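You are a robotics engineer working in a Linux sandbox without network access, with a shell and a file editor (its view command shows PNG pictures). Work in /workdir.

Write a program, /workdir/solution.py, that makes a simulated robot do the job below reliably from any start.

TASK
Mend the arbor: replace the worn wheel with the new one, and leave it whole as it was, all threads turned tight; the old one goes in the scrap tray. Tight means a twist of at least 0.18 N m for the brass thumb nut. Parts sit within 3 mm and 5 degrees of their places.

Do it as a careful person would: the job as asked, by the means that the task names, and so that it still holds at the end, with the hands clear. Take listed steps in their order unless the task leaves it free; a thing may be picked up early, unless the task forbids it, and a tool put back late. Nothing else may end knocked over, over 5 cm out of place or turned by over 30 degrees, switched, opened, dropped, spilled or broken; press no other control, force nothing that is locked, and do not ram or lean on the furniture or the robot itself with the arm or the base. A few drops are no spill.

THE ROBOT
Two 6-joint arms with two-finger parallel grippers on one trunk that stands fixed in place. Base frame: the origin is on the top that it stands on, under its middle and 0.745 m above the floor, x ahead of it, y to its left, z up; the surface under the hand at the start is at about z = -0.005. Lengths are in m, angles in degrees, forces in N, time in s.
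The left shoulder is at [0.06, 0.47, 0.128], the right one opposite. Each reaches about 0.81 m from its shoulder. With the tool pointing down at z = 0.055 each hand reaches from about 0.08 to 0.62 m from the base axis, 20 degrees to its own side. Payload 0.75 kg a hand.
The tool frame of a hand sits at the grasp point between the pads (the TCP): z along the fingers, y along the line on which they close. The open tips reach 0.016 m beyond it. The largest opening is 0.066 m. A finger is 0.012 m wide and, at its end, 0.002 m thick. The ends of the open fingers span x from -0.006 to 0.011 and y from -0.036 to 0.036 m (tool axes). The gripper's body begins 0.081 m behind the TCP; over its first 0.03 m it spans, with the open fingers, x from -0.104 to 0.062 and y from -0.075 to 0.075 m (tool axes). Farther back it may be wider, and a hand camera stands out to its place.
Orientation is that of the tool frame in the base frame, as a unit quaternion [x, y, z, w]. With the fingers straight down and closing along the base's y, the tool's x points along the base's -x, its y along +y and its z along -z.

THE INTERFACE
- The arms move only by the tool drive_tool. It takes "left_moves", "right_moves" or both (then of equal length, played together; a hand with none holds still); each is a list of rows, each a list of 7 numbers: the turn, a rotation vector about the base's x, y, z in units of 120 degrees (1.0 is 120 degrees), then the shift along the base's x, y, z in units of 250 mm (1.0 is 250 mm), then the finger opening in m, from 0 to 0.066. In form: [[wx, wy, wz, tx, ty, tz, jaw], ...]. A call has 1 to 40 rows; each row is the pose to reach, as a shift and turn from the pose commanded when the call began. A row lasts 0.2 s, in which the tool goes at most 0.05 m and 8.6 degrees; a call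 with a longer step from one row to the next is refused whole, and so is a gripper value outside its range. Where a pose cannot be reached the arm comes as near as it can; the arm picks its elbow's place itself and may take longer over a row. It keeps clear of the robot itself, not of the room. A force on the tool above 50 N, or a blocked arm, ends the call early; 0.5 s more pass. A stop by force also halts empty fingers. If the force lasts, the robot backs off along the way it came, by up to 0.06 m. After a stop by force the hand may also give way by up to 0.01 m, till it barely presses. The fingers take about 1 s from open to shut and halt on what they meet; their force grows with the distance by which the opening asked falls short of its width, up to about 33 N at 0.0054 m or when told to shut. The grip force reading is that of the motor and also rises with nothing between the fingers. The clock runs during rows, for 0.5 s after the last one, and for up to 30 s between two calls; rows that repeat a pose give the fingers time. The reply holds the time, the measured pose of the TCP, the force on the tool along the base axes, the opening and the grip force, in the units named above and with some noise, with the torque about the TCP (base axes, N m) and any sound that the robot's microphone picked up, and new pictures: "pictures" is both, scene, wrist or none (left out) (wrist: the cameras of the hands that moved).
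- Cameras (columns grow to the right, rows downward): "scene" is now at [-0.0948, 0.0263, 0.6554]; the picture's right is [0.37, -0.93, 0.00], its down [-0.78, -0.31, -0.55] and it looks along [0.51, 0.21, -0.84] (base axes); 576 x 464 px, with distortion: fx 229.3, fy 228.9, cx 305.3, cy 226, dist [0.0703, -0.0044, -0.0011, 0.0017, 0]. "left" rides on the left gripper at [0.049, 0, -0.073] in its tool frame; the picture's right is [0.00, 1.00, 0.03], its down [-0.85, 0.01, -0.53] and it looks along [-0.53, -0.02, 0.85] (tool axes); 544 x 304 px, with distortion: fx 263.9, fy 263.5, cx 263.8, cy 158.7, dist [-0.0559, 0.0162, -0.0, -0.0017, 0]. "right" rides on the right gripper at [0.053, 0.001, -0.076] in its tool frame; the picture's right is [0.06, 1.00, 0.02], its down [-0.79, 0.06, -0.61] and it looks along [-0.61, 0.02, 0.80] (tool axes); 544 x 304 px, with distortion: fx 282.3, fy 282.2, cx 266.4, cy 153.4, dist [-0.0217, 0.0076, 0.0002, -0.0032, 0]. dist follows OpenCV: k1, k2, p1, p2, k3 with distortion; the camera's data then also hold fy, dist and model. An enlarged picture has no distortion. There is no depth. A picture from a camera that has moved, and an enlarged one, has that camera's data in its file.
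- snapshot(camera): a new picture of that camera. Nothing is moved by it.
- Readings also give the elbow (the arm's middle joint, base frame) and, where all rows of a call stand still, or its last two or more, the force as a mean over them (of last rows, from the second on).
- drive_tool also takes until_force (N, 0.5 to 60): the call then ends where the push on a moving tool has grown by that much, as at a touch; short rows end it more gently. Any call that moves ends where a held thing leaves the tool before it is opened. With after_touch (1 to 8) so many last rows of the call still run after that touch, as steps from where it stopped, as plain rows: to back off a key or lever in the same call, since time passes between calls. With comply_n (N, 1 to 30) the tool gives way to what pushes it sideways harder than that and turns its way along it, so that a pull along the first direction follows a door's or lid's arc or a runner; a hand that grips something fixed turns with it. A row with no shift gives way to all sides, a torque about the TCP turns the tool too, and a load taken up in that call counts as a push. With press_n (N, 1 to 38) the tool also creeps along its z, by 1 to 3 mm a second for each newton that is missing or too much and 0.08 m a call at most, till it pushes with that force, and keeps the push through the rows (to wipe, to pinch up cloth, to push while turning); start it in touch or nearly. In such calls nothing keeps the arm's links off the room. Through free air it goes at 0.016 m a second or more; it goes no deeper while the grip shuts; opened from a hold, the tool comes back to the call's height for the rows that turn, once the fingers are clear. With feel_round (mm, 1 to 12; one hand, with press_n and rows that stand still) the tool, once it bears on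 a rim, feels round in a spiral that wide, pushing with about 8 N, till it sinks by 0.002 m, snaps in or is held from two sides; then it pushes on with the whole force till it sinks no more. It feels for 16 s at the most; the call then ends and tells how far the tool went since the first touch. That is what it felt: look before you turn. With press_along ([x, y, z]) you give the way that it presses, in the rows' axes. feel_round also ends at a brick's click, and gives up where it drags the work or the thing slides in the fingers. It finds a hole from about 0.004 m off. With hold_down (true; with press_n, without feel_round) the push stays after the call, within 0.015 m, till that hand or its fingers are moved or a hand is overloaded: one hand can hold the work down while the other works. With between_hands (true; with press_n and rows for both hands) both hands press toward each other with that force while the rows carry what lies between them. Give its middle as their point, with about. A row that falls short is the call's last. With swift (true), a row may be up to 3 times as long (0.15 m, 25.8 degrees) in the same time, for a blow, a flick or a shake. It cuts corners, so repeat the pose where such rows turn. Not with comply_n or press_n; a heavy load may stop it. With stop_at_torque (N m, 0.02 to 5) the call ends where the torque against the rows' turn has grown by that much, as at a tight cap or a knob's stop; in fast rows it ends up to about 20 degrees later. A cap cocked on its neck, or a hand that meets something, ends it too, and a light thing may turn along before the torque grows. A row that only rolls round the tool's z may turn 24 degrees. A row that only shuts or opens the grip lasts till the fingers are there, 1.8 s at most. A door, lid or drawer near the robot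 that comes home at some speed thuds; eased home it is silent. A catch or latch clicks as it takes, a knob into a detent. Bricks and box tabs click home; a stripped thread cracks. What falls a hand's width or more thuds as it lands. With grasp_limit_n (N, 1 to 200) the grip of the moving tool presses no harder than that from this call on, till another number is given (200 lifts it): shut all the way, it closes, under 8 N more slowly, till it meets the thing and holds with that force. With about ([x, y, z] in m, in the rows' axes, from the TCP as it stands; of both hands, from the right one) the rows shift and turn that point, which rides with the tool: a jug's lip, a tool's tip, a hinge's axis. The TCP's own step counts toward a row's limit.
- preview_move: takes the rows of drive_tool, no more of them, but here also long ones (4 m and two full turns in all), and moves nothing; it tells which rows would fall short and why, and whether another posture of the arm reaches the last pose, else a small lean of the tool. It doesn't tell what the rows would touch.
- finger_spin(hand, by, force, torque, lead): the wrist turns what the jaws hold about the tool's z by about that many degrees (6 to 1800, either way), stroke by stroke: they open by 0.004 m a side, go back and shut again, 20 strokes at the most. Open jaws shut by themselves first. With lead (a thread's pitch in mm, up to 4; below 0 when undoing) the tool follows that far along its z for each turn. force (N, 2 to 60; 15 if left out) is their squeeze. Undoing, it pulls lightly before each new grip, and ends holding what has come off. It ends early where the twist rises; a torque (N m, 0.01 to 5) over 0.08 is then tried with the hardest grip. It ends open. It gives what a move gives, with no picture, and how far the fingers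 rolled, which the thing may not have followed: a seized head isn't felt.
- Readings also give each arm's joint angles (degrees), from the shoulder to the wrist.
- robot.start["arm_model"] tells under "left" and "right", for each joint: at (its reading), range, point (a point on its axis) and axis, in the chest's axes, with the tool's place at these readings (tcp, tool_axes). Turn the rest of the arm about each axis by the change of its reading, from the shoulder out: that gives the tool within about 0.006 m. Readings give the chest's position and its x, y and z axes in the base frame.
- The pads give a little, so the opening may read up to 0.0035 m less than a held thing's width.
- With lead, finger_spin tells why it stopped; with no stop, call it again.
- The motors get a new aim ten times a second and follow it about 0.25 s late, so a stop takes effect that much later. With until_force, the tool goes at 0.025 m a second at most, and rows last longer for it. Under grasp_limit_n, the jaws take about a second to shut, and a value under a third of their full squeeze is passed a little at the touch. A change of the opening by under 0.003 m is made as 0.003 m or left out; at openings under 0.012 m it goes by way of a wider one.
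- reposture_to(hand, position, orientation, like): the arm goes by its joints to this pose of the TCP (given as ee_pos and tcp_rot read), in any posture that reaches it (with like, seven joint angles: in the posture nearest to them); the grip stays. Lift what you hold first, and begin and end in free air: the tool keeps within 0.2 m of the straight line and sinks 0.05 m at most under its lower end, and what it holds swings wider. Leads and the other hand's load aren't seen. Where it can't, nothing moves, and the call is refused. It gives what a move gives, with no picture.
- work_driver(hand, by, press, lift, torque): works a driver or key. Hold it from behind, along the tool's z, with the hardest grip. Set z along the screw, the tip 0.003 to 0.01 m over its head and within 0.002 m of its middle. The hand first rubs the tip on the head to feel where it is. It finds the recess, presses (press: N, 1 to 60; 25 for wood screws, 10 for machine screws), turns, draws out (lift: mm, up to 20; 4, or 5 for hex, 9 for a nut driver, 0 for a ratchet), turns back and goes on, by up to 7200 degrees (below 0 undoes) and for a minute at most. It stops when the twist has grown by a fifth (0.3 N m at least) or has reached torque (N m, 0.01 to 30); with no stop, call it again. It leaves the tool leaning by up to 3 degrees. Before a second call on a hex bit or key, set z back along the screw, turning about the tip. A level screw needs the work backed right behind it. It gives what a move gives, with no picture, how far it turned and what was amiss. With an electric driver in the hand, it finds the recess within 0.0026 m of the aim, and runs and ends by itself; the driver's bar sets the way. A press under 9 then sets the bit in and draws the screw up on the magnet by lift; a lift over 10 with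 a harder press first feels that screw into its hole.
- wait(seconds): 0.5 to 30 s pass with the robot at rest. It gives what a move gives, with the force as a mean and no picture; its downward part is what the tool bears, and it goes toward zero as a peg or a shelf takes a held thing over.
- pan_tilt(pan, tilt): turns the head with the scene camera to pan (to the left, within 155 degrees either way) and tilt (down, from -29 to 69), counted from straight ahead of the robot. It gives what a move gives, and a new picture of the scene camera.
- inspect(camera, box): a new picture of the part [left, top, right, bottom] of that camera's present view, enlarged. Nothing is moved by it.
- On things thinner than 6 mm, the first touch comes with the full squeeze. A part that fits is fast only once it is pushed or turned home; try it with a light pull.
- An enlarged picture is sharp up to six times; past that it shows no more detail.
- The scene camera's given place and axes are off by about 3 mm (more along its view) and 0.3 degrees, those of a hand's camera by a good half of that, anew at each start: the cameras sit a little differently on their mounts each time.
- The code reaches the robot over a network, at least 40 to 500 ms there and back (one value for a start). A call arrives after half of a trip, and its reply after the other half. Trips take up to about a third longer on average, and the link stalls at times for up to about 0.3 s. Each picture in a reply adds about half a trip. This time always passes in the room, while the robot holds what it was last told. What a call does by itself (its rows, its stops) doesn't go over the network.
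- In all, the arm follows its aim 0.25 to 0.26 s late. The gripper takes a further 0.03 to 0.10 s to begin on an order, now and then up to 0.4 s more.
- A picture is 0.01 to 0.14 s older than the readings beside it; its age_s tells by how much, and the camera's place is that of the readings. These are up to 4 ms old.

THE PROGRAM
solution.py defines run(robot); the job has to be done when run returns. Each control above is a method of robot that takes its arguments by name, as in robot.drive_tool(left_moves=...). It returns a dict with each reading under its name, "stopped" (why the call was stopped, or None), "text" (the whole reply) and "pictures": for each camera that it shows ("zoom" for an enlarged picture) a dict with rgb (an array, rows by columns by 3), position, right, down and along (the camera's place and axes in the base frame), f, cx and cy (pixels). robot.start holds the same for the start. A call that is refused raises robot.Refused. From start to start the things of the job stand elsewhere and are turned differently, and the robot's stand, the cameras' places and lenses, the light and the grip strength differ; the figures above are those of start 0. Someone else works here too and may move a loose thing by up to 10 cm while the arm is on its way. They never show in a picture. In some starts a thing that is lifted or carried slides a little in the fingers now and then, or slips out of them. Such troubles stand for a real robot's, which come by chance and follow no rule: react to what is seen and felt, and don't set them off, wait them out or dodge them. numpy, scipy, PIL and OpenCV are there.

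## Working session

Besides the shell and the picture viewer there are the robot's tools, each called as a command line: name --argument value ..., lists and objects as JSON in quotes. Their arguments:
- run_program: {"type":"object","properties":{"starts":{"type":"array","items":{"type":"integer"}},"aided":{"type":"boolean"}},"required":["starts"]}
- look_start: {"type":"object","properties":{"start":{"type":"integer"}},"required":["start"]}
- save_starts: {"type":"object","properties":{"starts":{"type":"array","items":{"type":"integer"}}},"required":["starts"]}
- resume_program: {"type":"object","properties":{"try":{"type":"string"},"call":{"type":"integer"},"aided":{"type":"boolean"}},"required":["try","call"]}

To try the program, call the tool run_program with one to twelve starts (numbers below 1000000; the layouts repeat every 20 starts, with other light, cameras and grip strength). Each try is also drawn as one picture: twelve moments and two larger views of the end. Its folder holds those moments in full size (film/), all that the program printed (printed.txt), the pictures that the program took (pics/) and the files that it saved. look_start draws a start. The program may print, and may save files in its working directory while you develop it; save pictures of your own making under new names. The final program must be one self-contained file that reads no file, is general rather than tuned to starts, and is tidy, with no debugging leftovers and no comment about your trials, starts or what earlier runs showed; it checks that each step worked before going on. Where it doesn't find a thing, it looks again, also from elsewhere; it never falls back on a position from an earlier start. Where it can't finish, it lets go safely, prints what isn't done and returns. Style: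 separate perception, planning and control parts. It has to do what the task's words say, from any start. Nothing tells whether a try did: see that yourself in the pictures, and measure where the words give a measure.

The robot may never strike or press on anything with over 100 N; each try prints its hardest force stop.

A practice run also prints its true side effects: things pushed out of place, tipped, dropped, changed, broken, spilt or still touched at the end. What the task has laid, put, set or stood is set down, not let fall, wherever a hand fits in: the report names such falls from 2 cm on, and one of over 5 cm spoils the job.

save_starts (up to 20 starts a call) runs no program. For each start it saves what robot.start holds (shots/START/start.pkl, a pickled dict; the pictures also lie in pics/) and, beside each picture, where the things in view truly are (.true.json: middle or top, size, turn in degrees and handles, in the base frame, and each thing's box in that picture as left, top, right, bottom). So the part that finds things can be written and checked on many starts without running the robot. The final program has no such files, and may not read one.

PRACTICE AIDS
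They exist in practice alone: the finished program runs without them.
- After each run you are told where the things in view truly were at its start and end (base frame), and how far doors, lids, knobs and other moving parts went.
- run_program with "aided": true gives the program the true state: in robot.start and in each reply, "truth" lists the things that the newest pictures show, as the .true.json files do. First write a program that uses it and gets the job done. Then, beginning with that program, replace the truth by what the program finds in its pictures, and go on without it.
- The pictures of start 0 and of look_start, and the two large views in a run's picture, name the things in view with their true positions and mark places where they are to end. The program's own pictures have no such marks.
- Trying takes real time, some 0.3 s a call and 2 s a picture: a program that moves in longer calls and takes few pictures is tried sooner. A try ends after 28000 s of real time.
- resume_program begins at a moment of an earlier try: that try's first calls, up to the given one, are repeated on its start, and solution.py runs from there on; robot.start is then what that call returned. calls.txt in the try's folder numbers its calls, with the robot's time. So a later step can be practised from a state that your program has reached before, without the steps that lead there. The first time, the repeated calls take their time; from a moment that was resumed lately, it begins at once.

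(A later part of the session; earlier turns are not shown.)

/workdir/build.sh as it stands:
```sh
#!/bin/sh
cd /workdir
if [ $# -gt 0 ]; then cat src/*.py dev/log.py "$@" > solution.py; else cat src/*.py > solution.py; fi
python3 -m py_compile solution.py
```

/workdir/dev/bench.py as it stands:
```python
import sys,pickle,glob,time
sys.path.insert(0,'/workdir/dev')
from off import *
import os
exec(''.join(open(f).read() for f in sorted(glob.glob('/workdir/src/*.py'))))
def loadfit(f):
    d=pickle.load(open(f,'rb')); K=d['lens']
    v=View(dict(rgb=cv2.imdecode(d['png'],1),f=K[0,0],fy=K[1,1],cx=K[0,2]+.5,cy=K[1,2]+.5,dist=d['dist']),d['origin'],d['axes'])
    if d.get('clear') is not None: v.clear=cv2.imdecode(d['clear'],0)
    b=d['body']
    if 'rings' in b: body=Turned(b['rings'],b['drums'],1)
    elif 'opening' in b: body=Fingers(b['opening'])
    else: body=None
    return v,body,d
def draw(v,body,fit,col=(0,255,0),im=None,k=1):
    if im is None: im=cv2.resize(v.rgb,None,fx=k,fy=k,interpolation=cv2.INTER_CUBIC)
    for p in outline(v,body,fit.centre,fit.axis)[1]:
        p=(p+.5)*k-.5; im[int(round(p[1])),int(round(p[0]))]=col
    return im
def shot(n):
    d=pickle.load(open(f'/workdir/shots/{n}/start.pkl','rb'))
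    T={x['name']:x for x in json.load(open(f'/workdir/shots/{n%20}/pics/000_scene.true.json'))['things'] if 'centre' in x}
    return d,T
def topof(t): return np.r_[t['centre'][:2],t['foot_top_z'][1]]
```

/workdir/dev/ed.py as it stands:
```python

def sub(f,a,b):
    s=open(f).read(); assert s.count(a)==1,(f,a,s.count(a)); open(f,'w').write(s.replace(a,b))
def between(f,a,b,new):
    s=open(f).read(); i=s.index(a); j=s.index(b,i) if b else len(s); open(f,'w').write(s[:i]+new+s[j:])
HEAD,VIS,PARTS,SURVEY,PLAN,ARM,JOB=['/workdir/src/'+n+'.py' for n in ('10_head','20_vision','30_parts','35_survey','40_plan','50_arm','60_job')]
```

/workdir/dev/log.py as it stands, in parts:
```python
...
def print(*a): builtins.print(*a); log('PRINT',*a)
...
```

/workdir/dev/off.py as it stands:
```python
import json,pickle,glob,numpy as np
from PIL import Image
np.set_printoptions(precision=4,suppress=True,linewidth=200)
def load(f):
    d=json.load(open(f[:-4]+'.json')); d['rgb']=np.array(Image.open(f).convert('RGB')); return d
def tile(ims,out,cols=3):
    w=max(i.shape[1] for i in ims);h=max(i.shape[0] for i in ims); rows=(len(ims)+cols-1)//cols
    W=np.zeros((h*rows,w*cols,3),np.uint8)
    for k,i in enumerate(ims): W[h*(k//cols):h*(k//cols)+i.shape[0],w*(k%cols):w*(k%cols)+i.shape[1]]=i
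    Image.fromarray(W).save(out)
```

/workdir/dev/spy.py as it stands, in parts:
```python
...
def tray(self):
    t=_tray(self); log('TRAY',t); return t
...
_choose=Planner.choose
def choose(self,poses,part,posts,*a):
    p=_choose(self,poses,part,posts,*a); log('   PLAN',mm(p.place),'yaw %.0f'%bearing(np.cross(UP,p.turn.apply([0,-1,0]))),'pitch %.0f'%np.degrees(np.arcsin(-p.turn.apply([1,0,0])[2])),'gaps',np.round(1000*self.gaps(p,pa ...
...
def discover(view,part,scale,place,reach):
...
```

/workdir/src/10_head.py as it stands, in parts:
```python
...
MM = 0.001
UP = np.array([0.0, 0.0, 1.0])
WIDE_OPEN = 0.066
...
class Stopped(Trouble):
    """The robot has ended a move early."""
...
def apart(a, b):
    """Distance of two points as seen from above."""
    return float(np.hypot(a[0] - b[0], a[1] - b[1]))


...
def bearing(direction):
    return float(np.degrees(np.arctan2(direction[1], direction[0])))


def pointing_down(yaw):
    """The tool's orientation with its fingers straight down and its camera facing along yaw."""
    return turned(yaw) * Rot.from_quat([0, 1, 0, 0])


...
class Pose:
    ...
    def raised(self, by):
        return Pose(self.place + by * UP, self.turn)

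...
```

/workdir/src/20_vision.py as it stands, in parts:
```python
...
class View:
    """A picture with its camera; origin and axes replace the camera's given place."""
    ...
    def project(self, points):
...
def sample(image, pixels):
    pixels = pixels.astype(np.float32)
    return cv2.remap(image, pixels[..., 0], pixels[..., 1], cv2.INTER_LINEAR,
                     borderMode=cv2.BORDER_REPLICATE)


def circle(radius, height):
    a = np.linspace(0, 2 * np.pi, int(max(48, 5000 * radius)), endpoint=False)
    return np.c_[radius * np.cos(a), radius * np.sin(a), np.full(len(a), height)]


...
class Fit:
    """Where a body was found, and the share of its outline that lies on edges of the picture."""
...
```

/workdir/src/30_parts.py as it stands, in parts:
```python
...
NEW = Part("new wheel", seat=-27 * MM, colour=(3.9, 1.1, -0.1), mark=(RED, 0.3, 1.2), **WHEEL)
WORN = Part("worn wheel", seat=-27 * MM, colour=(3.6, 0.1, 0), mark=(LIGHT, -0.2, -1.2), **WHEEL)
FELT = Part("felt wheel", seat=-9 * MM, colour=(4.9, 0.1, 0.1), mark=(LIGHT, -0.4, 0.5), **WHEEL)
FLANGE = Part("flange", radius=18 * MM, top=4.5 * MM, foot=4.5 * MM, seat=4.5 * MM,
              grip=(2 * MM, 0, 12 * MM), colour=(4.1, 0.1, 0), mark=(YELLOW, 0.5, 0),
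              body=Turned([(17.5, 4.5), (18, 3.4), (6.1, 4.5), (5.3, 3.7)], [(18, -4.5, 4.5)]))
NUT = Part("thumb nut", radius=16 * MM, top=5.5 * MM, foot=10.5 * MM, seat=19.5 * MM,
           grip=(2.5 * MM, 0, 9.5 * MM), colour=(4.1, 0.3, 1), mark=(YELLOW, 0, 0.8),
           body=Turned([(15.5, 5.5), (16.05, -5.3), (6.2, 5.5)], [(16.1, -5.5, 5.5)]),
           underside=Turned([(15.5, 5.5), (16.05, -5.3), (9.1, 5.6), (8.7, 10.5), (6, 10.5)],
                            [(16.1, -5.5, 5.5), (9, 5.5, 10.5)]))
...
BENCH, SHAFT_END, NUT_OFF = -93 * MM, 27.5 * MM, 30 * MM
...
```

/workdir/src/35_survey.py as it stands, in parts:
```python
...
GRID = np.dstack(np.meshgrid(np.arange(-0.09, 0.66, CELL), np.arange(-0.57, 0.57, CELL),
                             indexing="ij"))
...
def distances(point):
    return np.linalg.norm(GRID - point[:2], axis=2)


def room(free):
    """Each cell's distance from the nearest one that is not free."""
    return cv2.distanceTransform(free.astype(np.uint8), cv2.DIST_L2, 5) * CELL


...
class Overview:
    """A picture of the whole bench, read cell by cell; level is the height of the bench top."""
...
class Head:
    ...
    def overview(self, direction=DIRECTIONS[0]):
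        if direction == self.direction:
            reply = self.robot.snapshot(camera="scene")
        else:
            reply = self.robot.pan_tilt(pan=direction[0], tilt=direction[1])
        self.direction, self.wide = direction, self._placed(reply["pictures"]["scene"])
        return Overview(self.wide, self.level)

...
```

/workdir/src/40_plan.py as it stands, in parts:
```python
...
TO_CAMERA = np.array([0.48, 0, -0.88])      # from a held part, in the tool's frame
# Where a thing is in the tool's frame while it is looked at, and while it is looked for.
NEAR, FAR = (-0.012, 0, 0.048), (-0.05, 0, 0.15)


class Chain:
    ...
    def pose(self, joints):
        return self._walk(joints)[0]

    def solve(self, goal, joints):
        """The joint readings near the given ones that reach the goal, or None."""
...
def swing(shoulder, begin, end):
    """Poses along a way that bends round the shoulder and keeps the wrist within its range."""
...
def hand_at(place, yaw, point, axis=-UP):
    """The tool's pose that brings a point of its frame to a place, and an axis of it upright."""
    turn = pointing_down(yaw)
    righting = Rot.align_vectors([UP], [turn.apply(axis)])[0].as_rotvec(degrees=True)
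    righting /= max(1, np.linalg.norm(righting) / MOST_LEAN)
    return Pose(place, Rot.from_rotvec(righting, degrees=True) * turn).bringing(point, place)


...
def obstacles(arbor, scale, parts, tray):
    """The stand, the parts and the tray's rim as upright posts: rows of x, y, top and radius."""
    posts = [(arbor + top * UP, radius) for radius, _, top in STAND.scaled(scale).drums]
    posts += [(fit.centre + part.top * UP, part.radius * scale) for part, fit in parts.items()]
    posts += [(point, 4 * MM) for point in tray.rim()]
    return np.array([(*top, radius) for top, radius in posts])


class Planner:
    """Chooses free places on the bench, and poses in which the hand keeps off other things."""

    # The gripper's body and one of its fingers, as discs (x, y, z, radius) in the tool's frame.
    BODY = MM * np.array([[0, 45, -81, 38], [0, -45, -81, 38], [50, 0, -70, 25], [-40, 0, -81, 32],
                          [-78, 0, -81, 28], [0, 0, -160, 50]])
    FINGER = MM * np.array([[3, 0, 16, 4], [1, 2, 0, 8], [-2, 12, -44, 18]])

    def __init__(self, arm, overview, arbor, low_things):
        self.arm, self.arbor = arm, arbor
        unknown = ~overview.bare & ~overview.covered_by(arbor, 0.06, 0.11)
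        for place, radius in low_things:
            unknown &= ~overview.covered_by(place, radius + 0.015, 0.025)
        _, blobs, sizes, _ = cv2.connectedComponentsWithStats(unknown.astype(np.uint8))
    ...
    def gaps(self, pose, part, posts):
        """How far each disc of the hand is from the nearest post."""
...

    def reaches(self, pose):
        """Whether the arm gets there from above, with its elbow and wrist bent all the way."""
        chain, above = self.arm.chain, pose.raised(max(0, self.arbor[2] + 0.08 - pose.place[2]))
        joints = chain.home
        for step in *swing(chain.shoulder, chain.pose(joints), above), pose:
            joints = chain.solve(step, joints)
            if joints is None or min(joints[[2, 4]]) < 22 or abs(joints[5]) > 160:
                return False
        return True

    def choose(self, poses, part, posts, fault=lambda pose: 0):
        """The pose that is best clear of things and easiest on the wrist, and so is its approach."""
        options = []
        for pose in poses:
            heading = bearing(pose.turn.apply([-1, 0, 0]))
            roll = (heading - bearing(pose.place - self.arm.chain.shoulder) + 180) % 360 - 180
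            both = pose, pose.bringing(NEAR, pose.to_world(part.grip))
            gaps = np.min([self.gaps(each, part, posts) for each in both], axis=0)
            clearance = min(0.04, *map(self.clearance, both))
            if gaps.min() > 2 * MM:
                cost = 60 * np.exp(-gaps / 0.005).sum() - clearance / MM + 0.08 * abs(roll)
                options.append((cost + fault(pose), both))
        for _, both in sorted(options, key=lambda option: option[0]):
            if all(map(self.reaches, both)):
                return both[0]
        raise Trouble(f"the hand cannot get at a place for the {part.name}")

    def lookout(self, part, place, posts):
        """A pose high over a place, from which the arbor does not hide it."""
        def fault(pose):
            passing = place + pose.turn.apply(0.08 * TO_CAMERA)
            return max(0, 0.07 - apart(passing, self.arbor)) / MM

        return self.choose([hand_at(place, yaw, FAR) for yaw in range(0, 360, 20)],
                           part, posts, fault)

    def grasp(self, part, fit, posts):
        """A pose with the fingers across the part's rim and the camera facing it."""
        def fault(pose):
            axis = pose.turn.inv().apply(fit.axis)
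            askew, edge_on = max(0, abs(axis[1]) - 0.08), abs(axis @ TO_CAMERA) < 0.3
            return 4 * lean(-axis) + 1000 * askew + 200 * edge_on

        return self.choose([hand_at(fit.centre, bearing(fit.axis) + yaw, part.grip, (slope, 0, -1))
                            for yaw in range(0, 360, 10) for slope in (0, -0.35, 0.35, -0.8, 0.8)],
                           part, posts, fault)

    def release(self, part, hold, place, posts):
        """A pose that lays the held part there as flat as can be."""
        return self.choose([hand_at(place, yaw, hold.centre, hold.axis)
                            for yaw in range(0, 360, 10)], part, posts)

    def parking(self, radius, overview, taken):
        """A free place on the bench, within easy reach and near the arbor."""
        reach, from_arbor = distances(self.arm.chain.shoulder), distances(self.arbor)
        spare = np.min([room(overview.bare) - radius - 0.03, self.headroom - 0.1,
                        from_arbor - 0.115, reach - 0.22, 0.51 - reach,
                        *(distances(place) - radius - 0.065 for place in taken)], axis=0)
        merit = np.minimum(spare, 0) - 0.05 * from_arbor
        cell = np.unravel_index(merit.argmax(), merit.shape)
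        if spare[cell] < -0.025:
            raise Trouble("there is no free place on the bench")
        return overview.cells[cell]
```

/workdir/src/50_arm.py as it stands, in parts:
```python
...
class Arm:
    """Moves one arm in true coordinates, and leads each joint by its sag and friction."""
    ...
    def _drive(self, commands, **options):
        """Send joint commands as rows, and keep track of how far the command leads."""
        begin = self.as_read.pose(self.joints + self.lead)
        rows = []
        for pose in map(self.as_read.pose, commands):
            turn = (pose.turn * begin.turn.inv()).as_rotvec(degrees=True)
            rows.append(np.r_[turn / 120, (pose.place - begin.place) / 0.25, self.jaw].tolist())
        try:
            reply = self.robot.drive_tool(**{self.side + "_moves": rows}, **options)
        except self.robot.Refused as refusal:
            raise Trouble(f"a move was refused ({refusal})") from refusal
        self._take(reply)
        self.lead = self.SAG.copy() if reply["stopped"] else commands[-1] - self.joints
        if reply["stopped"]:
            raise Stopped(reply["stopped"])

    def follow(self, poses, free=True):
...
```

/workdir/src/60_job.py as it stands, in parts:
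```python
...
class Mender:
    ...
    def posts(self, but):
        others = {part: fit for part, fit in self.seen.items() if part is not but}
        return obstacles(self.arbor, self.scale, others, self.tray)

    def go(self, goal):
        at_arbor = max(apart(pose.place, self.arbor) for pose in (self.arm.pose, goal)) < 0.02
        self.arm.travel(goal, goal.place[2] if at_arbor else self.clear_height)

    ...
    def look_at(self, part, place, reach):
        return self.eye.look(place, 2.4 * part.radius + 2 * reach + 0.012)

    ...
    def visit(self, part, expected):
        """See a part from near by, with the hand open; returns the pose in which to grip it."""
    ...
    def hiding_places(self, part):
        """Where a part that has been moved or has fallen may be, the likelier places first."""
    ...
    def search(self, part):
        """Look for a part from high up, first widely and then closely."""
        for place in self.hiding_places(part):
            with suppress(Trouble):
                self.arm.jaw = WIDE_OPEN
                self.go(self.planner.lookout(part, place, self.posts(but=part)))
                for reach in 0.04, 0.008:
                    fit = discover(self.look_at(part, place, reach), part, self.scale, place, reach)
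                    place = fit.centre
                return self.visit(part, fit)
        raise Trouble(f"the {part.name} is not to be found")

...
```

```bash
cd /workdir && n=$(grep -n "PRINT take off the flange" runs/026_start120/log.txt | cut -d: -f1); sed -n "$n,\$p" runs/026_start120/log.txt | grep -E "SEE|PLAN|DISCOVER|\] DROP|PRINT|STOP|grasp_limit" | sed -e 's/\[(\[.*)\]//' -e 's/(\[-*0.*) lean/lean/' -e 's/array//' | cut -c1-150 | sed -n 18,100p
```

```text
[286]   d 2 grasp_limit_n=40 t 382.2 [ 80.4 164.7  14.8] F [1.1, -2.6, 0.0] M [-0.08, 0.04, 0.01] w 0.037 33.2 J6 32.1 
[288]    SEE flange rel/s [-55.9  61.6 -70.5] local [ 3.3  0.  13.6] [-18.9  -0.2] sup 0.85 lean 0
[289]    PLAN [-89.3 130.1  15.6] yaw -120 pitch 19 gaps [ 65.  66.  43.  81.  95. 133.  81.  75.  62.  69.  62.  42.]
[293]    SEE flange rel/s [-210.9   32.6  -48.9] local [ 3.4  0.1 13.5] [-19.   -0.2] sup 0.90 lean 0
[309]    SEE flange rel/s [-211.9   31.2  -89.2] local [16.1  1.5 45.8] [-20.3  -0.1] sup 0.84 lean 1
[309]    PLAN [-93.7 127.   13.3] yaw 171 pitch -0 gaps [ 84.  80.  69.  80.  87. 150. 101.  99.  99.  45.  40.  43.]
[313]    SEE flange rel/s [-212.2   30.2  -88.8] local [-12.4  -1.2  51.1] [0.3 0.7] sup 0.80 lean 0
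[315]    SEE flange rel/s [-212.2   30.2  -89. ] local [ 2.1  0.6 36. ] [0.1 0. ] sup 0.83 lean 0
[320]   d 2 grasp_limit_n=40 t 419.8 [-87.5 125.7  17. ] F [-0.7, -2.3, -0.3] M [0.02, -0.02, -0.01] w 0.0376 32.8 J6 -72.1 
[322]    SEE flange rel/s [-212.5   28.2  -70. ] local [ 2.9 -0.  14.4] [-0.3  0.3] sup 0.83 lean 0
[323]    PLAN [ 45.2 170.5  16.1] yaw -170 pitch -0 gaps [20. 76. 40. 83. 83. 62. 38. 34. 44. 80. 77. 59.]
[324] DROP flange [-68.8 127.9 176.4]
[324] PRINT    DROP flange
[326] PRINT   dropped; trying again
[333]    PLAN [-66.2 164.3 160. ] yaw -120 pitch -0 gaps [125. 189. 154. 161. 181. 194. 130. 145. 126. 130. 146. 188.]
[336]    DISCOVER 94 flange [-91.2 121.   10. ] (([-90.2, 125.8,   5.2]), 2, 0.85) 
[337]    DISCOVER 95 flange [-90.2 125.8   5.2] (([-90.7, 124.7,   3.5]), 1, 0.84) 
[337]    PLAN [-88.8 124.2  15.5] yaw -12 pitch -0 gaps [ 83.  85.  72.  83.  83. 145.  47.  41.  46. 103. 101. 100.]
[341]    SEE flange rel/s [-211.3   29.2  -88.5] local [-11.8   0.6  49.7] [-0.5 -0. ] sup 0.83 lean 1
[341]    PLAN [-92.4 123.1  14. ] yaw -132 pitch -0 gaps [ 81.  81.  70.  86. 127. 149.  89.  88.  86.  66.  63.  56.]
[345]    SEE flange rel/s [-211.2   29.   -87.6] local [ -6.4   0.8 173.2] [-0.3  0.6] sup 0.81 lean 0
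[362]    SEE flange rel/s [-211.1   28.9  -87.9] local [ -6.5   0.8 173.4] [-0.3  0.5] sup 0.85 lean 0
[379]   d 2 grasp_limit_n=40 t 483.6 [-86.  132.6 176.6] F [-2.3, -2.7, 0.6] M [-0.08, -0.03, 0.07] w 0.0 26.0 J6 38.9 
[380] PRINT   the fingers have not got the flange; trying again
[380]    PLAN [-92.9 124.6  14.7] yaw 171 pitch -0 gaps [ 86.  82.  71.  82.  88. 149. 103. 101. 101.  47.  42.  45.]
[383]    SEE flange rel/s [-210.7   29.3  -88.8] local [-13.5   2.7  52.5] [-0.4 -0.1] sup 0.82 lean 0
[386]    SEE flange rel/s [-210.7   29.1  -89. ] local [ 0.9  0.7 35.4] [0.1 0.2] sup 0.83 lean 0
[388]   d 2 grasp_limit_n=40 t 496.7 [-85.9 127.6  13.8] F [0.0, -2.3, 5.7] M [0.2, -0.06, -0.06] w 0.0374 32.8 J6 -71.9 
[390]    SEE flange rel/s [-210.1   31.6  -71.9] local [ 3.3  0.  11.2] [-0.  -0.1] sup 0.85 lean 0
[391]    PLAN [ 44.7 170.4  13. ] yaw -170 pitch -0 gaps [20. 73. 40. 80. 80. 63. 38. 35. 44. 80. 77. 59.]
[395]    SEE flange rel/s [-80.5  72.3 -48. ] local [ 3.4 -0.  11.2] [-0.1 -0.1] sup 0.86 lean 0
[411]    SEE flange rel/s [-80.9  73.1 -88.8] local [ 3.6  0.9 46.7] [-0.5 -0.2] sup 0.85 lean 0
[411] PRINT take off the felt wheel
[415]    SEE felt wheel rel/s [-0.2  0.4 -8.9] local [-11.1  -0.9  49.7] [-0.2 -0.3] sup 0.90 lean 0
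[418]    SEE felt wheel rel/s [-0.2  0.6 -9.2] local [ 2.6 -0.6 34.9] [ 0.2 -0.1] sup 0.86 lean 0
[422]   d 2 grasp_limit_n=40 t 532.8 [139.5  94.8 100. ] F [0.8, -1.8, -0.3] M [0.07, 0.06, 0.02] w 0.0592 33.7 J6 2.9 
[424]    SEE felt wheel rel/s [-0.4  0.4 46.8] local [ 2.4  0.  12.4] [0.5 0.2] sup 0.82 lean 1
[425]    PLAN [-92.3 123.4  18.6] yaw 170 pitch -0 gaps [ 87.  86.  75.  86.  87. 149. 109. 107. 107.  43.  38.  49.]
[426] DROP felt wheel [ 11.9  91.2 175.3]
[426] PRINT    DROP felt wheel
[428] PRINT   dropped; trying again
[435]    PLAN [-22.8 128.8 164.8] yaw -40 pitch -0 gaps [120. 142. 158. 120. 120. 199. 118. 111. 120. 135. 142. 136.]
[438]    DISCOVER 108 felt wheel [15.5 96.6 14.8] (([15.5, 98.3,  6.7]), 1, 0.94) 
[439]    DISCOVER 109 felt wheel [15.5 98.3  6.7] (([16. , 98.3,  6.4]), 0, 0.98) 
[439]    PLAN [14.4 97.2 17.9] yaw -144 pitch -0 gaps [ 31.  83.  31.  92. 106.  64.  43.  40.  53.  45.  42.  56.]
[443]    SEE felt wheel rel/s [-110.9    4.6  -84.8] local [-11.6  -3.4 127.7] [-0.2  0.1] sup 0.99 lean 0
[443]    PLAN [14.4 97.1 17.5] yaw -140 pitch -0 gaps [ 28.  85.  34.  90. 104.  64.  41.  38.  50.  47.  45.  55.]
[447]    SEE felt wheel rel/s [-110.9    4.9  -85. ] local [-13.7   0.4 123.5] [-0.3 -0. ] sup 0.98 lean 0
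[456]    SEE felt wheel rel/s [-111.     5.   -84.9] local [-13.6   0.4 122.7] [-0.2  0. ] sup 0.99 lean 0
[473]   d 2 grasp_limit_n=40 t 587.6 [ 31.7 109.8 128.9] F [1.2, 1.5, 0.9] M [-0.07, 0.03, -0.08] w 0.0 23.7 J6 -41.3 
[474] PRINT   the fingers have not got the felt wheel; trying again
[474]    PLAN [14.2 97.5 17.3] yaw -141 pitch -0 gaps [ 29.  84.  33.  91. 105.  65.  42.  39.  51.  46.  44.  55.]
[478]    SEE felt wheel rel/s [-110.8    5.   -84.8] local [-11.   -1.7 130.6] [-0.2  0.4] sup 0.99 lean 0
[487]    SEE felt wheel rel/s [-110.8    4.9  -85. ] local [-11.1  -1.7 129.8] [-0.1  0.3] sup 0.98 lean 0
[504]   d 2 grasp_limit_n=40 t 613.1 [ 31.6 107.4 134.6] F [0.3, -1.8, 1.6] M [0.03, 0.07, -0.02] w 0.0 23.0 J6 -42.5 
[505] PRINT   the fingers have not got the felt wheel; trying again
[505]    PLAN [14.5 97.4 17.3] yaw -140 pitch -0 gaps [ 28.  84.  34.  90. 104.  64.  41.  38.  50.  47.  45.  55.]
[509]    SEE felt wheel rel/s [-111.     4.8  -84.6] local [-11.9  -1.4 116.8] [-0.6  0.4] sup 0.99 lean 0
[518]    SEE felt wheel rel/s [-111.     4.8  -84.8] local [-12.1  -1.2 116.6] [-0.6  0.4] sup 0.96 lean 0
[527]   d 2 grasp_limit_n=40 t 632.6 [ 32.1 108.8 122.9] F [-0.1, 1.2, 1.5] M [0.07, -0.03, -0.05] w 0.0 25.5 J6 -41.3 
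[528] PRINT   the fingers have not got the felt wheel; trying again
[528]    PLAN [14.2 97.4 17.4] yaw -141 pitch -0 gaps [ 29.  84.  33.  91. 105.  65.  42.  38.  51.  47.  45.  55.]
[532]    SEE felt wheel rel/s [-111.     5.1  -84.5] local [-12.3  -0.2 125.6] [-0.2 -0.2] sup 0.98 lean 0
[541]    SEE felt wheel rel/s [-111.2    5.   -84.8] local [-12.3  -0.2 124.8] [-0.3 -0.1] sup 0.98 lean 0
[558]   d 2 grasp_limit_n=40 t 658.1 [ 31.8 108.5 131.4] F [-1.3, -1.3, 1.8] M [0.07, -0.06, 0.05] w 0.0 26.0 J6 -42.7 
[559] PRINT   the fingers have not got the felt wheel; trying again
[559]    PLAN [14.  97.5 17.5] yaw -143 pitch -0 gaps [ 30.  85.  32.  91. 106.  65.  43.  40.  52.  46.  43.  55.]
[563]    SEE felt wheel rel/s [-110.9    4.8  -84.8] local [-10.9  -3.1 124.5] [-0.8  0.7] sup 0.99 lean 1
[572]    SEE felt wheel rel/s [-110.9    4.7  -84.7] local [-11.2  -2.8 123.3] [-0.8  0.7] sup 0.99 lean 1
[589]   d 2 grasp_limit_n=40 t 683.8 [ 33.3 106.9 129.4] F [-0.4, 0.7, 0.7] M [-0.07, 0.03, -0.01] w 0.0 25.7 J6 -44.1 
[590] PRINT   the fingers have not got the felt wheel; trying again
[590]    PLAN [14.2 97.4 17.6] yaw -147 pitch -0 gaps [ 34.  82.  29.  92. 106.  65.  45.  42.  56.  43.  41.  55.]
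[594]    SEE felt wheel rel/s [-111.3    4.8  -84.9] local [-12.2  -1.5  50.3] [0.3 0.1] sup 0.97 lean 0
[597]    SEE felt wheel rel/s [-110.7    4.9  -85.3] local [ 2.7 -1.  35.4] [-0.   0.1] sup 0.95 lean 0
[599]   d 2 grasp_limit_n=40 t 694.9 [ 19.6 100.1  18.2] F [0.8, -0.9, 3.3] M [0.0, -0.16, 0.04] w 0.059 33.3 J6 -47.1 
[601]    SEE felt wheel rel/s [-112.    5.  -67.] local [ 2.7  0.1 11.6] [-0.3  0.1] sup 0.88 lean 0
[602]    PLAN [250.2  73.   17.8] yaw -130 pitch -0 gaps [91. 22. 67. 42. 46. 63. 91. 88. 87. 36. 29. 33.]
[603] DROP felt wheel [33.5 89.2 82.5]
[603] PRINT    DROP felt wheel
[605] PRINT   dropped; trying again
[612]    PLAN [-24.  129.9 164.8] yaw -40 pitch -0 gaps [120. 144. 158. 120. 120. 199. 119. 113. 122. 135. 144. 138.]
[615]    DISCOVER 125 felt wheel [14.3 97.8 14.8] (([15.1, 99.2,  5.7]), 1, 0.94) 
[616]    DISCOVER 126 felt wheel [15.1 99.2  5.7] (([15., 99.,  6.]), 0, 0.98) 
```

View /workdir/runs/026_start118/film/08_790s.png

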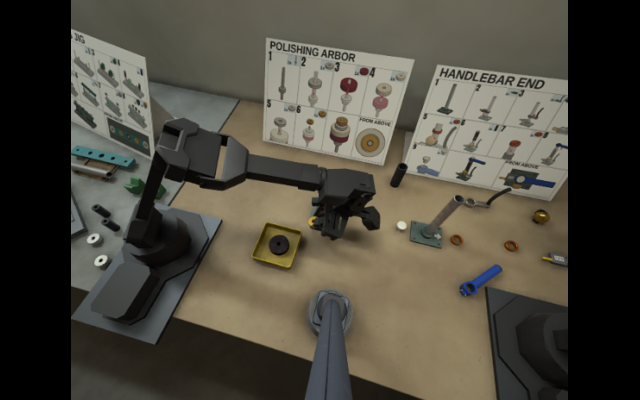

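```bash
cd /workdir && n=$(grep -n "was refused" runs/026_start120/log.txt | head -1 | cut -d: -f1); sed -n "$((n-12)),$((n))p" runs/026_start120/log.txt | cut -c1-260; echo; n=$(grep -n "met something" runs/026_start117/log.txt | head -1 | cut -d: -f1); sed -n "$((n-22)),$((n))p" runs/026_start117/log.txt | cut -c1-190
cat > /tmp/p.py <<'E'
exec(open('/workdir/dev/bench.py').read())
ims=[]
for n in 0,1,18:
    d,T=shot(n); v=View(d['pictures']['scene']); print(v.origin,d['head pan, tilt'])
    xs,ys=np.meshgrid(np.arange(.2,-.2,-.001),np.arange(.2,-.2,-.001),indexing='ij')
    im=sample(v.rgb,v.project(np.dstack([xs,ys,0*xs]))).copy()
    im[::50,::3]=(0,255,0); im[::3,::50]=(0,255,0); cv2.circle(im,(200,200),3,(255,0,0),-1); ims.append(im)
cv2.imwrite('/tmp/m.png',np.hstack(ims)[...,::-1])
E
python3 /tmp/p.py
```

```text
[635]      goal [250.9  73.8 175.6] err [-236.9   26.8 -126.3] [  0.4   0.1 -16. ]
[636]   d 12 t 738.3 [ 20.5 103.2  50.4] F [-0.1, 0.3, -2.7] M [-0.06, -0.01, 0.0] w 0.0588 32.6 J6 -45.6  left hand out of reach, approached as far as the arm can: row 1 (row 1: the arm would meet the robot's body; short by 0.019 m and 1.0 degrees)
[636]      goal [250.9  73.8  57.3] err [-236.9   26.8   -7.9] [  0.4   0.1 -16. ]
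[637] fit 131 at [ 15.3 101.6  38.9] off [-0.1  0.1 -0.1] tilt [0.11 0.15] sup 0.89
[637]    SEE felt wheel rel/s [-111.4    7.6  -53.9] local [ 1.6 -0.  10.5] [ 0.4 -0.4] sup 0.89 ([0.017, 0.101, 0.039], 0, -130.0) lean 0
[638]   d 28 t 739.3 [ 20.5 103.2  50.4] F [-0.4, -0.8, -3.4] M [-0.06, -0.04, 0.01] w 0.0588 33.5 J6 -45.6  left hand out of reach, approached as far as the arm can: row 1 (row 1: the arm would meet the robot's body; short by 0.006 m and 0.0 degrees)
[639]   d 12 t 740.1 [ 20.5 103.2  50.4] F [-1.2, -0.3, -2.2] M [-0.03, -0.04, 0.04] w 0.0588 32.4 J6 -45.6  left hand out of reach, approached as far as the arm can: row 1 (row 1: the arm would meet the robot's body; short by 0.006 m and 0.0 degrees)
[639]      goal [251.   73.7  42.3] err [-237.    26.9    7. ] [  0.4   0.1 -16. ]
[640]   d 28 t 741.1 [ 20.5 103.2  50.4] F [-0.8, -0.1, -2.8] M [-0.04, -0.02, 0.02] w 0.0588 33.0 J6 -45.6  left hand out of reach, approached as far as the arm can: row 2 (row 2: the arm would meet the robot's body; short by 0.006 m and 0.0 degrees)
[641]   d 28 t 742.1 [ 20.5 103.2  50.4] F [-0.8, 0.3, -2.4] M [-0.05, -0.05, 0.05] w 0.0588 32.7 J6 -45.6  left hand out of reach, approached as far as the arm can: row 2 (row 2: the arm would meet the robot's body; short by 0.006 m and 0.0 degrees)
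[642]   d 24 t 743.0 [ 20.5 103.2  50.4] F [-0.6, 0.6, -2.9] M [-0.06, -0.04, 0.03] w 0.0588 33.3 J6 -45.6  left hand out of reach, approached as far as the arm can: row 2 (row 2: the arm would meet the robot's body; short by 0.006 m and 0.0 degrees)
[642]      goal [251.   73.7  46.8] err [-237.    26.9    2.5] [  0.4   0.1 -16. ]
[642] PRINT   a move was refused (row 1 steps farther than a row can; nothing moved); trying again

[260]    SEE felt wheel rel/s [-76.5  72.9 -70. ] local [-12.7  -3.2  47.6] [12.7 -6. ] sup 0.97 ([0.201, 0.169, 0.02], 33, -78.0) lean 32
[260]    PLAN [208.6 166.4  29.7] yaw -167 pitch 19 gaps [ 3. 66. 33. 46. 75. 55. 16. 16. 11. 19. 19. 52.]
[261]   d 6 t 313.1 [229.1 169.3 161.4] F [-1.3, 0.6, -2.7] M [-0.09, 0.03, -0.02] w 0.0655 0.0 J6 -131.7 
[261]      goal [234.3 163.5 159.2] err [ 0.5  0.1 -1.9] [ 0.1 -0.2 -0.1]
[262]   d 2 t 314.1 [227.8 176.8 164.9] F [2.7, -4.4, 1.3] M [0.04, -0.04, -0.08] w 0.0655 0.0 J6 -123.2 
[262]      goal [233.3 171.9 159.2] err [ 0.2 -0.7  1.6] [ 0.  -0.1 -0.5]
[263]   d 6 t 315.9 [227.9 177.8  63.3] F [-0.1, -1.4, 1.4] M [0.05, -0.01, 0.02] w 0.0655 0.1 J6 -128.8 
[263]      goal [233.3 171.9  59.5] err [-0.1  1.  -0.2] [-0.   0.1  0.2]
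[264] fit 72 at [206.6 166.4  18.1] off [-0.1  0.4 -0.1] tilt [30.79  7.08] sup 0.97
[264]    SEE felt wheel rel/s [-76.6  73.4 -70.1] local [-12.1   0.5  48. ] [13.9 -0.1] sup 0.97 ([0.201, 0.169, 0.02], 33, -78.0) lean 33
[265]   d 7 t 318.1 [204.5 172.7  56.8] F [3.6, -3.6, -1.0] M [0.01, -0.01, -0.08] w 0.0655 0.1 J6 -126.4 
[265]      goal [208.5 166.8  53.6] err [ 1.3  0.9 -0.7] [-0.1  0.1  0.5]
[266]   d 1 t 318.9 [202.8 172.2  57.4] F [0.6, 0.2, -3.6] M [-0.07, -0.04, 0.03] w 0.0655 0.0 J6 -126.2 
[266]      goal [208.5 166.8  53.6] err [-0.4  0.3 -0.1] [-0.1  0.1  0.3]
[267] fit 73 at [206.7 166.9  18.4] off [0.  0.4 0.2] tilt [30.81  7.1 ] sup 0.88
[267]    SEE felt wheel rel/s [-76.6  73.9 -69.8] local [10.3 -0.  33.6] [13.9  0. ] sup 0.88 ([0.201, 0.169, 0.02], 33, -78.0) lean 33
[268]   d 6 t 320.8 [202.5 169.9  35.7] F [0.1, 2.3, 9.6] M [-0.44, -0.47, 0.16] w 0.065 0.1 J6 -128.2 
[268]      goal [208.5 166.8  29.6] err [-0.8 -1.8  2.2] [-0.4  0.3  0. ]
[269]   d 1 t 321.6 [202.8 170.3  35.5] F [-1.6, 2.9, 9.7] M [-0.61, -0.53, 0.11] w 0.065 0.1 J6 -128.4 
[269]      goal [208.5 166.8  29.6] err [-0.5 -1.4  2. ] [-0.4  0.1 -0.3]
[270]   d 1 t 322.4 [203.5 170.5  34.9] F [-2.7, 5.5, 15.0] M [-0.97, -0.77, 0.12] w 0.0645 0.1 J6 -128.3 
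[270]      goal [208.5 166.8  29.6] err [ 0.2 -1.3  1.4] [-0.3 -0.3 -0.7]
[270] PRINT   the hand has met something; trying again
[-0.0948  0.0263  0.6554] [22.0, 56.7]
[-0.0964  0.0229  0.6525] [19.8, 59.3]
[-0.1138  0.0314  0.6422] [34.1, 68.8]
```

View /tmp/m.png

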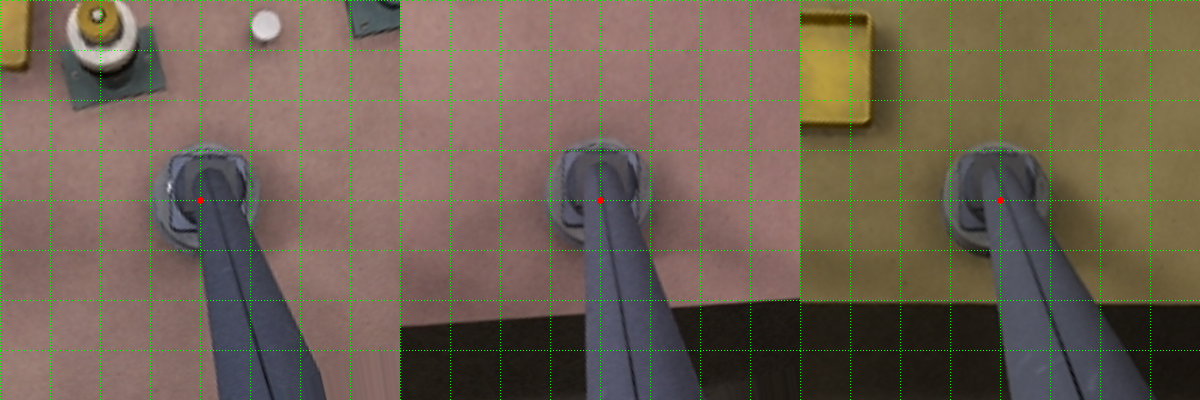

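```bash
cd /workdir && cat > /tmp/e.py <<'E'
exec(open('/workdir/dev/ed.py').read())
sub(PLAN,"""NEAR, FAR = (-0.012, 0, 0.048), (-0.05, 0, 0.15)
""","""NEAR, FAR = (-0.012, 0, 0.048), (-0.05, 0, 0.15)
TRUNK = np.array([[0, 0, 1, 0.055]])        # the robot's own, as a post: x, y, top and radius
""")
sub(PLAN,'''    """The stand, the parts and the tray's rim as upright posts: rows of x, y, top and radius."""''','''    """The trunk, the stand, the parts and the tray's rim as upright posts."""''')
sub(PLAN,"np.array([(*top, radius) for top, radius in posts])","np.vstack([TRUNK, *((*top, radius) for top, radius in posts)])")
sub(PLAN,"""[[0, 45, -81, 38], [0, -45, -81, 38], [50, 0, -70, 25], [-40, 0, -81, 32],
                          [-78, 0, -81, 28], [0, 0, -160, 50]]""","""[[0, 49, -81, 38], [0, -49, -81, 38], [50, 0, -70, 25], [-40, 0, -81, 32],
                          [-78, 0, -81, 28], [-78, 0, -115, 28], [0, 0, -160, 50]]""")
between(PLAN,"    def reaches(","    def choose(",'''    def reaches(self, pose, part):
        """Whether the arm gets there from above, past the trunk and with elbow and wrist bent."""
        chain, joints = self.arm.chain, self.arm.joints
        ends = [end.raised(max(0, self.arbor[2] + 0.08 - end.place[2]))
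                for end in (self.arm.pose, pose)]
        for step in *swing(chain.shoulder, *ends), pose:
            joints = chain.solve(step, joints)
            if (joints is None or min(joints[[2, 4]]) < 22 or abs(joints[5]) > 165
                    or self.gaps(step, part, TRUNK).min() < -0.008):
                return False
        return True

''')
sub(PLAN,"if all(map(self.reaches, both)):","if all(self.reaches(each, part) for each in both):")
sub(PLAN,'''"""The pose that is best clear of things and easiest on the wrist, and so is its approach."""''','''"""The pose that, with its approach, is best clear of things and easiest on the wrist."""''')
between(PLAN,"    def lookout(","    def grasp(",'''    def lookout(self, part, fit, posts):
        """A pose high over a part, from which its face is seen and the arbor does not hide it."""
        def fault(pose):
            sight = pose.turn.apply(TO_CAMERA)
            hidden = max(0, 0.07 - apart(fit.centre + 0.08 * sight, self.arbor))
            return hidden / MM - 100 * abs(fit.axis @ sight)

        return self.choose([hand_at(fit.centre, yaw, FAR) for yaw in range(0, 360, 20)],
                           part, posts, fault)

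''')
sub(PLAN,"from_arbor - 0.115, reach - 0.22, 0.51 - reach,","from_arbor - 0.115, distances(TRUNK[0]) - 0.19, reach - 0.22, 0.51 - reach,")
sub(JOB,'''        for place in self.hiding_places(part):
            with suppress(Trouble):
                self.arm.jaw = WIDE_OPEN
                self.go(self.planner.lookout(part, place, self.posts(but=part)))
                for reach in 0.04, 0.008:
                    fit = discover(self.look_at(part, place, reach), part, self.scale, place, reach)
                    place = fit.centre
                return self.visit(part, fit)
''','''        for fit in map(Fit, self.hiding_places(part)):
            with suppress(Trouble):
                self.arm.jaw = WIDE_OPEN
                for reach in 0.04, 0.008:
                    self.go(self.planner.lookout(part, fit, self.posts(but=part)))
                    view = self.look_at(part, fit.centre, reach)
                    fit = discover(view, part, self.scale, fit.centre, reach)
                return self.visit(part, fit)
''')
sub(ARM,'''        self.lead = self.SAG.copy() if reply["stopped"] else commands[-1] - self.joints
        if reply["stopped"]:
            raise Stopped(reply["stopped"])
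''','''        if reply["stopped"] or "out of reach" in reply["text"]:
            self.lead = self.SAG.copy()
            raise Stopped(reply["stopped"] or "the arm has fallen short of a pose")
        self.lead = commands[-1] - self.joints
''')
E
python3 /tmp/e.py && ./build.sh dev/spy.py dev/drop.py && cat > /tmp/t.py <<'E'
exec(open('/workdir/dev/bench.py').read())
np.set_printoptions(precision=0,suppress=True,linewidth=220)
class R: pass
for n in range(60):
    d,T=shot(n); r=R(); r.start=d; arm=Arm(r,'left')
    arbor=topof(T['felt wheel']); new=np.array(T['new wheel']['centre']); level=T['new wheel']['foot_top_z'][0]
    ov=Overview(View(d['pictures']['scene']),level); tray=ov.tray(); s=(level-arbor[2])/BENCH
    P=Planner(arm,ov,arbor,((new,NEW.radius),(tray.place,0.08)))
    over=Pose(arbor+0.078*UP,pointing_down(bearing(arbor-arm.chain.shoulder)))
    for st in swing(arm.chain.shoulder,arm.pose,over): arm.joints=arm.chain.solve(st,arm.joints)
    seen={p:Fit(arbor+p.seat*s*UP) for p in (NUT,FLANGE,FELT,WORN)}; seen[NEW]=Fit(new)
    out=[]; t0=time.time(); tr=[]
    def show(p,part,posts):
        tr.append(min(P.gaps(q,part,TRUNK).min() for q in swing(arm.chain.shoulder,over,p)))
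        out.append('%4.0f/%3.0f/%2.0f'%((bearing(p.turn.apply([-1,0,0]))-bearing(p.place-arm.chain.shoulder)+180)%360-180,np.degrees(np.arcsin(-p.turn.apply([1,0,0])[2])),1000*P.gaps(p,part,posts).min()))
    spots=[]
    for part in NUT,FLANGE,FELT,WORN:
        seen.pop(part); posts=obstacles(arbor,s,seen,tray)
        spot=P.parking(part.radius,ov,[f.centre for f in seen.values()]) if part is not WORN else tray.place
        spots.append(spot[:2]*1000)
        show(P.release(part,Fit(np.array(part.grip),-UP),spot+part.foot*UP,posts),part,posts); seen[part]=Fit(spot+part.foot*UP)
    for part in NEW,FELT,FLANGE,NUT:
        f=seen.pop(part); posts=obstacles(arbor,s,seen,tray); show(P.grasp(part,f,posts),part,posts); seen[part]=Fit(arbor+part.seat*s*UP)
    if n<20 or any('/ -0/' not in o and '/  0/' not in o for o in out) or min(tr)<0.005: print(n,*out[:5],'trunk %.0f %.0f'%(1000*min(tr),1000*P.gaps(over,NUT,TRUNK).min()),*spots[:3],'%.1f'%(time.time()-t0))
E
time python3 /tmp/t.py
```

```text
0  116/ -0/49   62/ -0/44    9/ -0/18    4/ -0/13    7/ -0/37 trunk -5 29 [-21. 189.] [-84. 243.] [ 63. 171.] 0.3
1    3/ -0/22   28/ -0/17    2/ -0/41   -9/ -0/18   24/ -0/31 trunk 48 144 [189.  48.] [129. 150.] [ 51. 201.] 0.3
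2   41/ -0/19  -26/ -0/24  -17/ -0/24  -52/ -0/16   -0/ -0/65 trunk 56 157 [234. 153.] [198. -15.] [177.  78.] 0.3
3   22/ -0/18   -2/ -0/20    0/ -0/31  -37/ -0/16  -16/ -0/23 trunk 67 174 [186.  90.] [300. 204.] [228.   0.] 0.3
4  -49/ -0/23  -56/ -0/13    9/ -0/34   -4/ -0/18  -42/ -0/30 trunk 46 187 [159. 189.] [357.  63.] [ 66. 180.] 0.3
5  -66/ -0/25   -8/ -0/18   -2/ -0/34  -41/ -0/14  -44/ -0/42 trunk 43 162 [159. 132.] [201.  42.] [114. 216.] 0.3
6  -51/ -0/23   27/ -0/14  -45/ -0/25  -23/ -0/16   23/ -0/10 trunk 76 130 [234.  21.] [324.  63.] [162. 255.] 0.3
7   -9/ -0/24   22/ -0/23   -1/ -0/26  -20/ -0/18   23/ -0/21 trunk 69 167 [222.   6.] [177. 114.] [162. 207.] 0.3
8   -4/ -0/15   12/ -0/20  -20/ -0/34   23/ -0/13   30/ -0/38 trunk 11 94 [258.  18.] [102. 174.] [ 12. 198.] 0.3
9    7/ -0/18   20/ -0/15   25/ -0/40   -5/ -0/16    5/ -0/38 trunk 47 117 [129. 177.] [309.  36.] [ 36. 189.] 0.3
10   45/ -0/18    4/ -0/18  -19/ -0/44  -81/ -0/16   22/ -0/28 trunk -3 50 [261.  27.] [192. 204.] [  9. 192.] 0.3
11   -9/ -0/20    2/ -0/27   -3/ -0/32  -37/ -0/16   -5/ -0/27 trunk 61 150 [195.  84.] [225. 165.] [132. 153.] 0.3
12   19/ -0/18    3/ -0/18    2/ -0/31  -38/ -0/16   24/ -0/59 trunk 66 188 [189. 126.] [303. 240.] [204.  33.] 0.3
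13  -69/ -0/28   28/ -0/24  -32/ -0/31   -1/ -0/18    1/ -0/41 trunk 9 120 [225.  -9.] [111. 234.] [ 24. 192.] 0.3
14   34/ -0/25   70/ -0/28   15/ -0/23  -41/ -0/16  -23/ -0/23 trunk 15 82 [192.   9.] [-48. 186.] [ 87. 159.] 0.3
15  -20/ -0/29    4/ -0/18    4/ -0/36  -15/ -0/14    3/ -0/36 trunk 71 172 [216.  33.] [177. 228.] [ 87. 195.] 0.3
16  -19/ -0/28   35/ -0/24   17/ -0/24  -10/ -0/18   28/ -0/18 trunk 74 174 [207.  57.] [351.  57.] [198. 255.] 0.3
17  -37/ -0/19   19/ -0/31    8/ -0/31    6/ -0/14    1/ -0/36 trunk 47 149 [204.   9.] [192. 249.] [ 72. 177.] 0.3
18  -25/ -0/25  -16/ -0/25  -27/ -0/38   26/ -0/16   -3/ -0/45 trunk 54 138 [195. -15.] [378. 159.] [246. 297.] 0.3
19   20/ -0/15  -30/ -0/20   23/ -0/31  -80/ -0/13   -4/ -0/19 trunk 67 184 [192. 105.] [225. 186.] [195.  12.] 0.3
20  106/ -0/48   62/ -0/44 -140/ -0/11    2/ -0/13    7/ -0/38 trunk -5 29 [-21. 189.] [-84. 243.] [ 63. 168.] 0.4
30   18/ -0/16   16/ -0/21  -18/ -0/45  -79/ -0/16   22/ -0/33 trunk -5 50 [246.   9.] [177. 207.] [  3. 192.] 0.3
40  116/ -0/49   -0/ -0/14   64/ -0/51    3/ -0/13    7/ -0/36 trunk -6 29 [-21. 189.] [ 60. 174.] [-90. 252.] 0.4
50   18/ -0/16    4/ -0/18  -19/ -0/44  -80/ -0/16  -38/ -0/47 trunk -3 50 [246.   9.] [192. 204.] [  9. 192.] 0.3
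real	0m29.675s
user	0m29.732s
sys	0m0.166s
```

```bash
cd /workdir && cat > /tmp/e.py <<'E'
exec(open('/workdir/dev/ed.py').read())
between(PLAN,"        spare = np.min([room(overview.bare)","        merit = np.minimum",'''        spare = np.min([room(overview.bare) - radius - 0.03, self.headroom - 0.1,
                        from_arbor - 0.115, reach - 0.22, 0.51 - reach,
                        distances(TRUNK[0]) - 0.19, GRID[..., 0],
                        *(distances(place) - radius - 0.065 for place in taken)], axis=0)
''')
sub(PLAN,"A free place on the bench, within easy reach and near the arbor.","A free place on the bench ahead of the robot, within easy reach and near the arbor.")
E
python3 /tmp/e.py && ./build.sh dev/spy.py dev/drop.py && python3 /tmp/t.py | cut -c1-150
```

```text
0 -100/ -0/20  -14/ -0/11   34/ -0/19    4/ -0/13    7/ -0/37 trunk -2 29 [ 60. 171.] [180.  -3.] [252.  66.] 0.3
1    3/ -0/22   28/ -0/17    2/ -0/41   -9/ -0/18   24/ -0/31 trunk 48 144 [189.  48.] [129. 150.] [ 51. 201.] 0.3
2   41/ -0/19  -26/ -0/24  -17/ -0/24  -52/ -0/16   -0/ -0/65 trunk 56 157 [234. 153.] [198. -15.] [177.  78.] 0.3
3   22/ -0/18   -2/ -0/20    0/ -0/31  -37/ -0/16  -16/ -0/23 trunk 67 174 [186.  90.] [300. 204.] [228.   0.] 0.3
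4  -49/ -0/23  -56/ -0/13    9/ -0/34   -4/ -0/18  -42/ -0/30 trunk 46 187 [159. 189.] [357.  63.] [ 66. 180.] 0.3
5  -66/ -0/25   -8/ -0/18   -2/ -0/34  -41/ -0/14  -44/ -0/42 trunk 43 162 [159. 132.] [201.  42.] [114. 216.] 0.3
6  -51/ -0/23   27/ -0/14  -45/ -0/25  -23/ -0/16   23/ -0/10 trunk 76 130 [234.  21.] [324.  63.] [162. 255.] 0.3
7   -9/ -0/24   22/ -0/23   -1/ -0/26  -20/ -0/18   23/ -0/21 trunk 69 167 [222.   6.] [177. 114.] [162. 207.] 0.3
8   -4/ -0/15   12/ -0/20  -20/ -0/34   23/ -0/13   30/ -0/38 trunk 11 94 [258.  18.] [102. 174.] [ 12. 198.] 0.3
9    7/ -0/18   20/ -0/15   25/ -0/40   -5/ -0/16    5/ -0/38 trunk 47 117 [129. 177.] [309.  36.] [ 36. 189.] 0.3
10   45/ -0/18    4/ -0/18  -19/ -0/44  -81/ -0/16   22/ -0/28 trunk -3 50 [261.  27.] [192. 204.] [  9. 192.] 0.3
11   -9/ -0/20    2/ -0/27   -3/ -0/32  -37/ -0/16   -5/ -0/27 trunk 61 150 [195.  84.] [225. 165.] [132. 153.] 0.3
12   19/ -0/18    3/ -0/18    2/ -0/31  -38/ -0/16   24/ -0/59 trunk 66 188 [189. 126.] [303. 240.] [204.  33.] 0.3
13  -69/ -0/28   28/ -0/24  -32/ -0/31   -1/ -0/18    1/ -0/41 trunk 9 120 [225.  -9.] [111. 234.] [ 24. 192.] 0.3
14   34/ -0/25   15/ -0/13    7/ -0/129  -41/ -0/16  -23/ -0/25 trunk 37 82 [192.   9.] [ 84. 165.] [279. 522.] 0.3
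15  -20/ -0/29    4/ -0/18    4/ -0/36  -15/ -0/14    3/ -0/36 trunk 71 172 [216.  33.] [177. 228.] [ 87. 195.] 0.3
16  -19/ -0/28   35/ -0/24   17/ -0/24  -10/ -0/18   28/ -0/18 trunk 74 174 [207.  57.] [351.  57.] [198. 255.] 0.3
17  -37/ -0/19   19/ -0/31    8/ -0/31    6/ -0/14    1/ -0/36 trunk 47 149 [204.   9.] [192. 249.] [ 72. 177.] 0.3
18  -25/ -0/25  -16/ -0/25  -27/ -0/38   26/ -0/16   -3/ -0/45 trunk 54 138 [195. -15.] [378. 159.] [246. 297.] 0.3
19   20/ -0/15  -30/ -0/20   23/ -0/31  -80/ -0/13   -4/ -0/19 trunk 67 184 [192. 105.] [225. 186.] [195.  12.] 0.3
20  113/ -0/45  -25/ -0/17    8/ -0/19    2/ -0/13    7/ -0/38 trunk 3 29 [ -6. 186.] [183.   0.] [ 69. 168.] 0.3
30   18/ -0/16   16/ -0/21  -18/ -0/45  -79/ -0/16   22/ -0/33 trunk -5 50 [246.   9.] [177. 207.] [  3. 192.] 0.3
50   18/ -0/16    4/ -0/18  -19/ -0/44  -80/ -0/16  -38/ -0/47 trunk -3 50 [246.   9.] [192. 204.] [  9. 192.] 0.3
```

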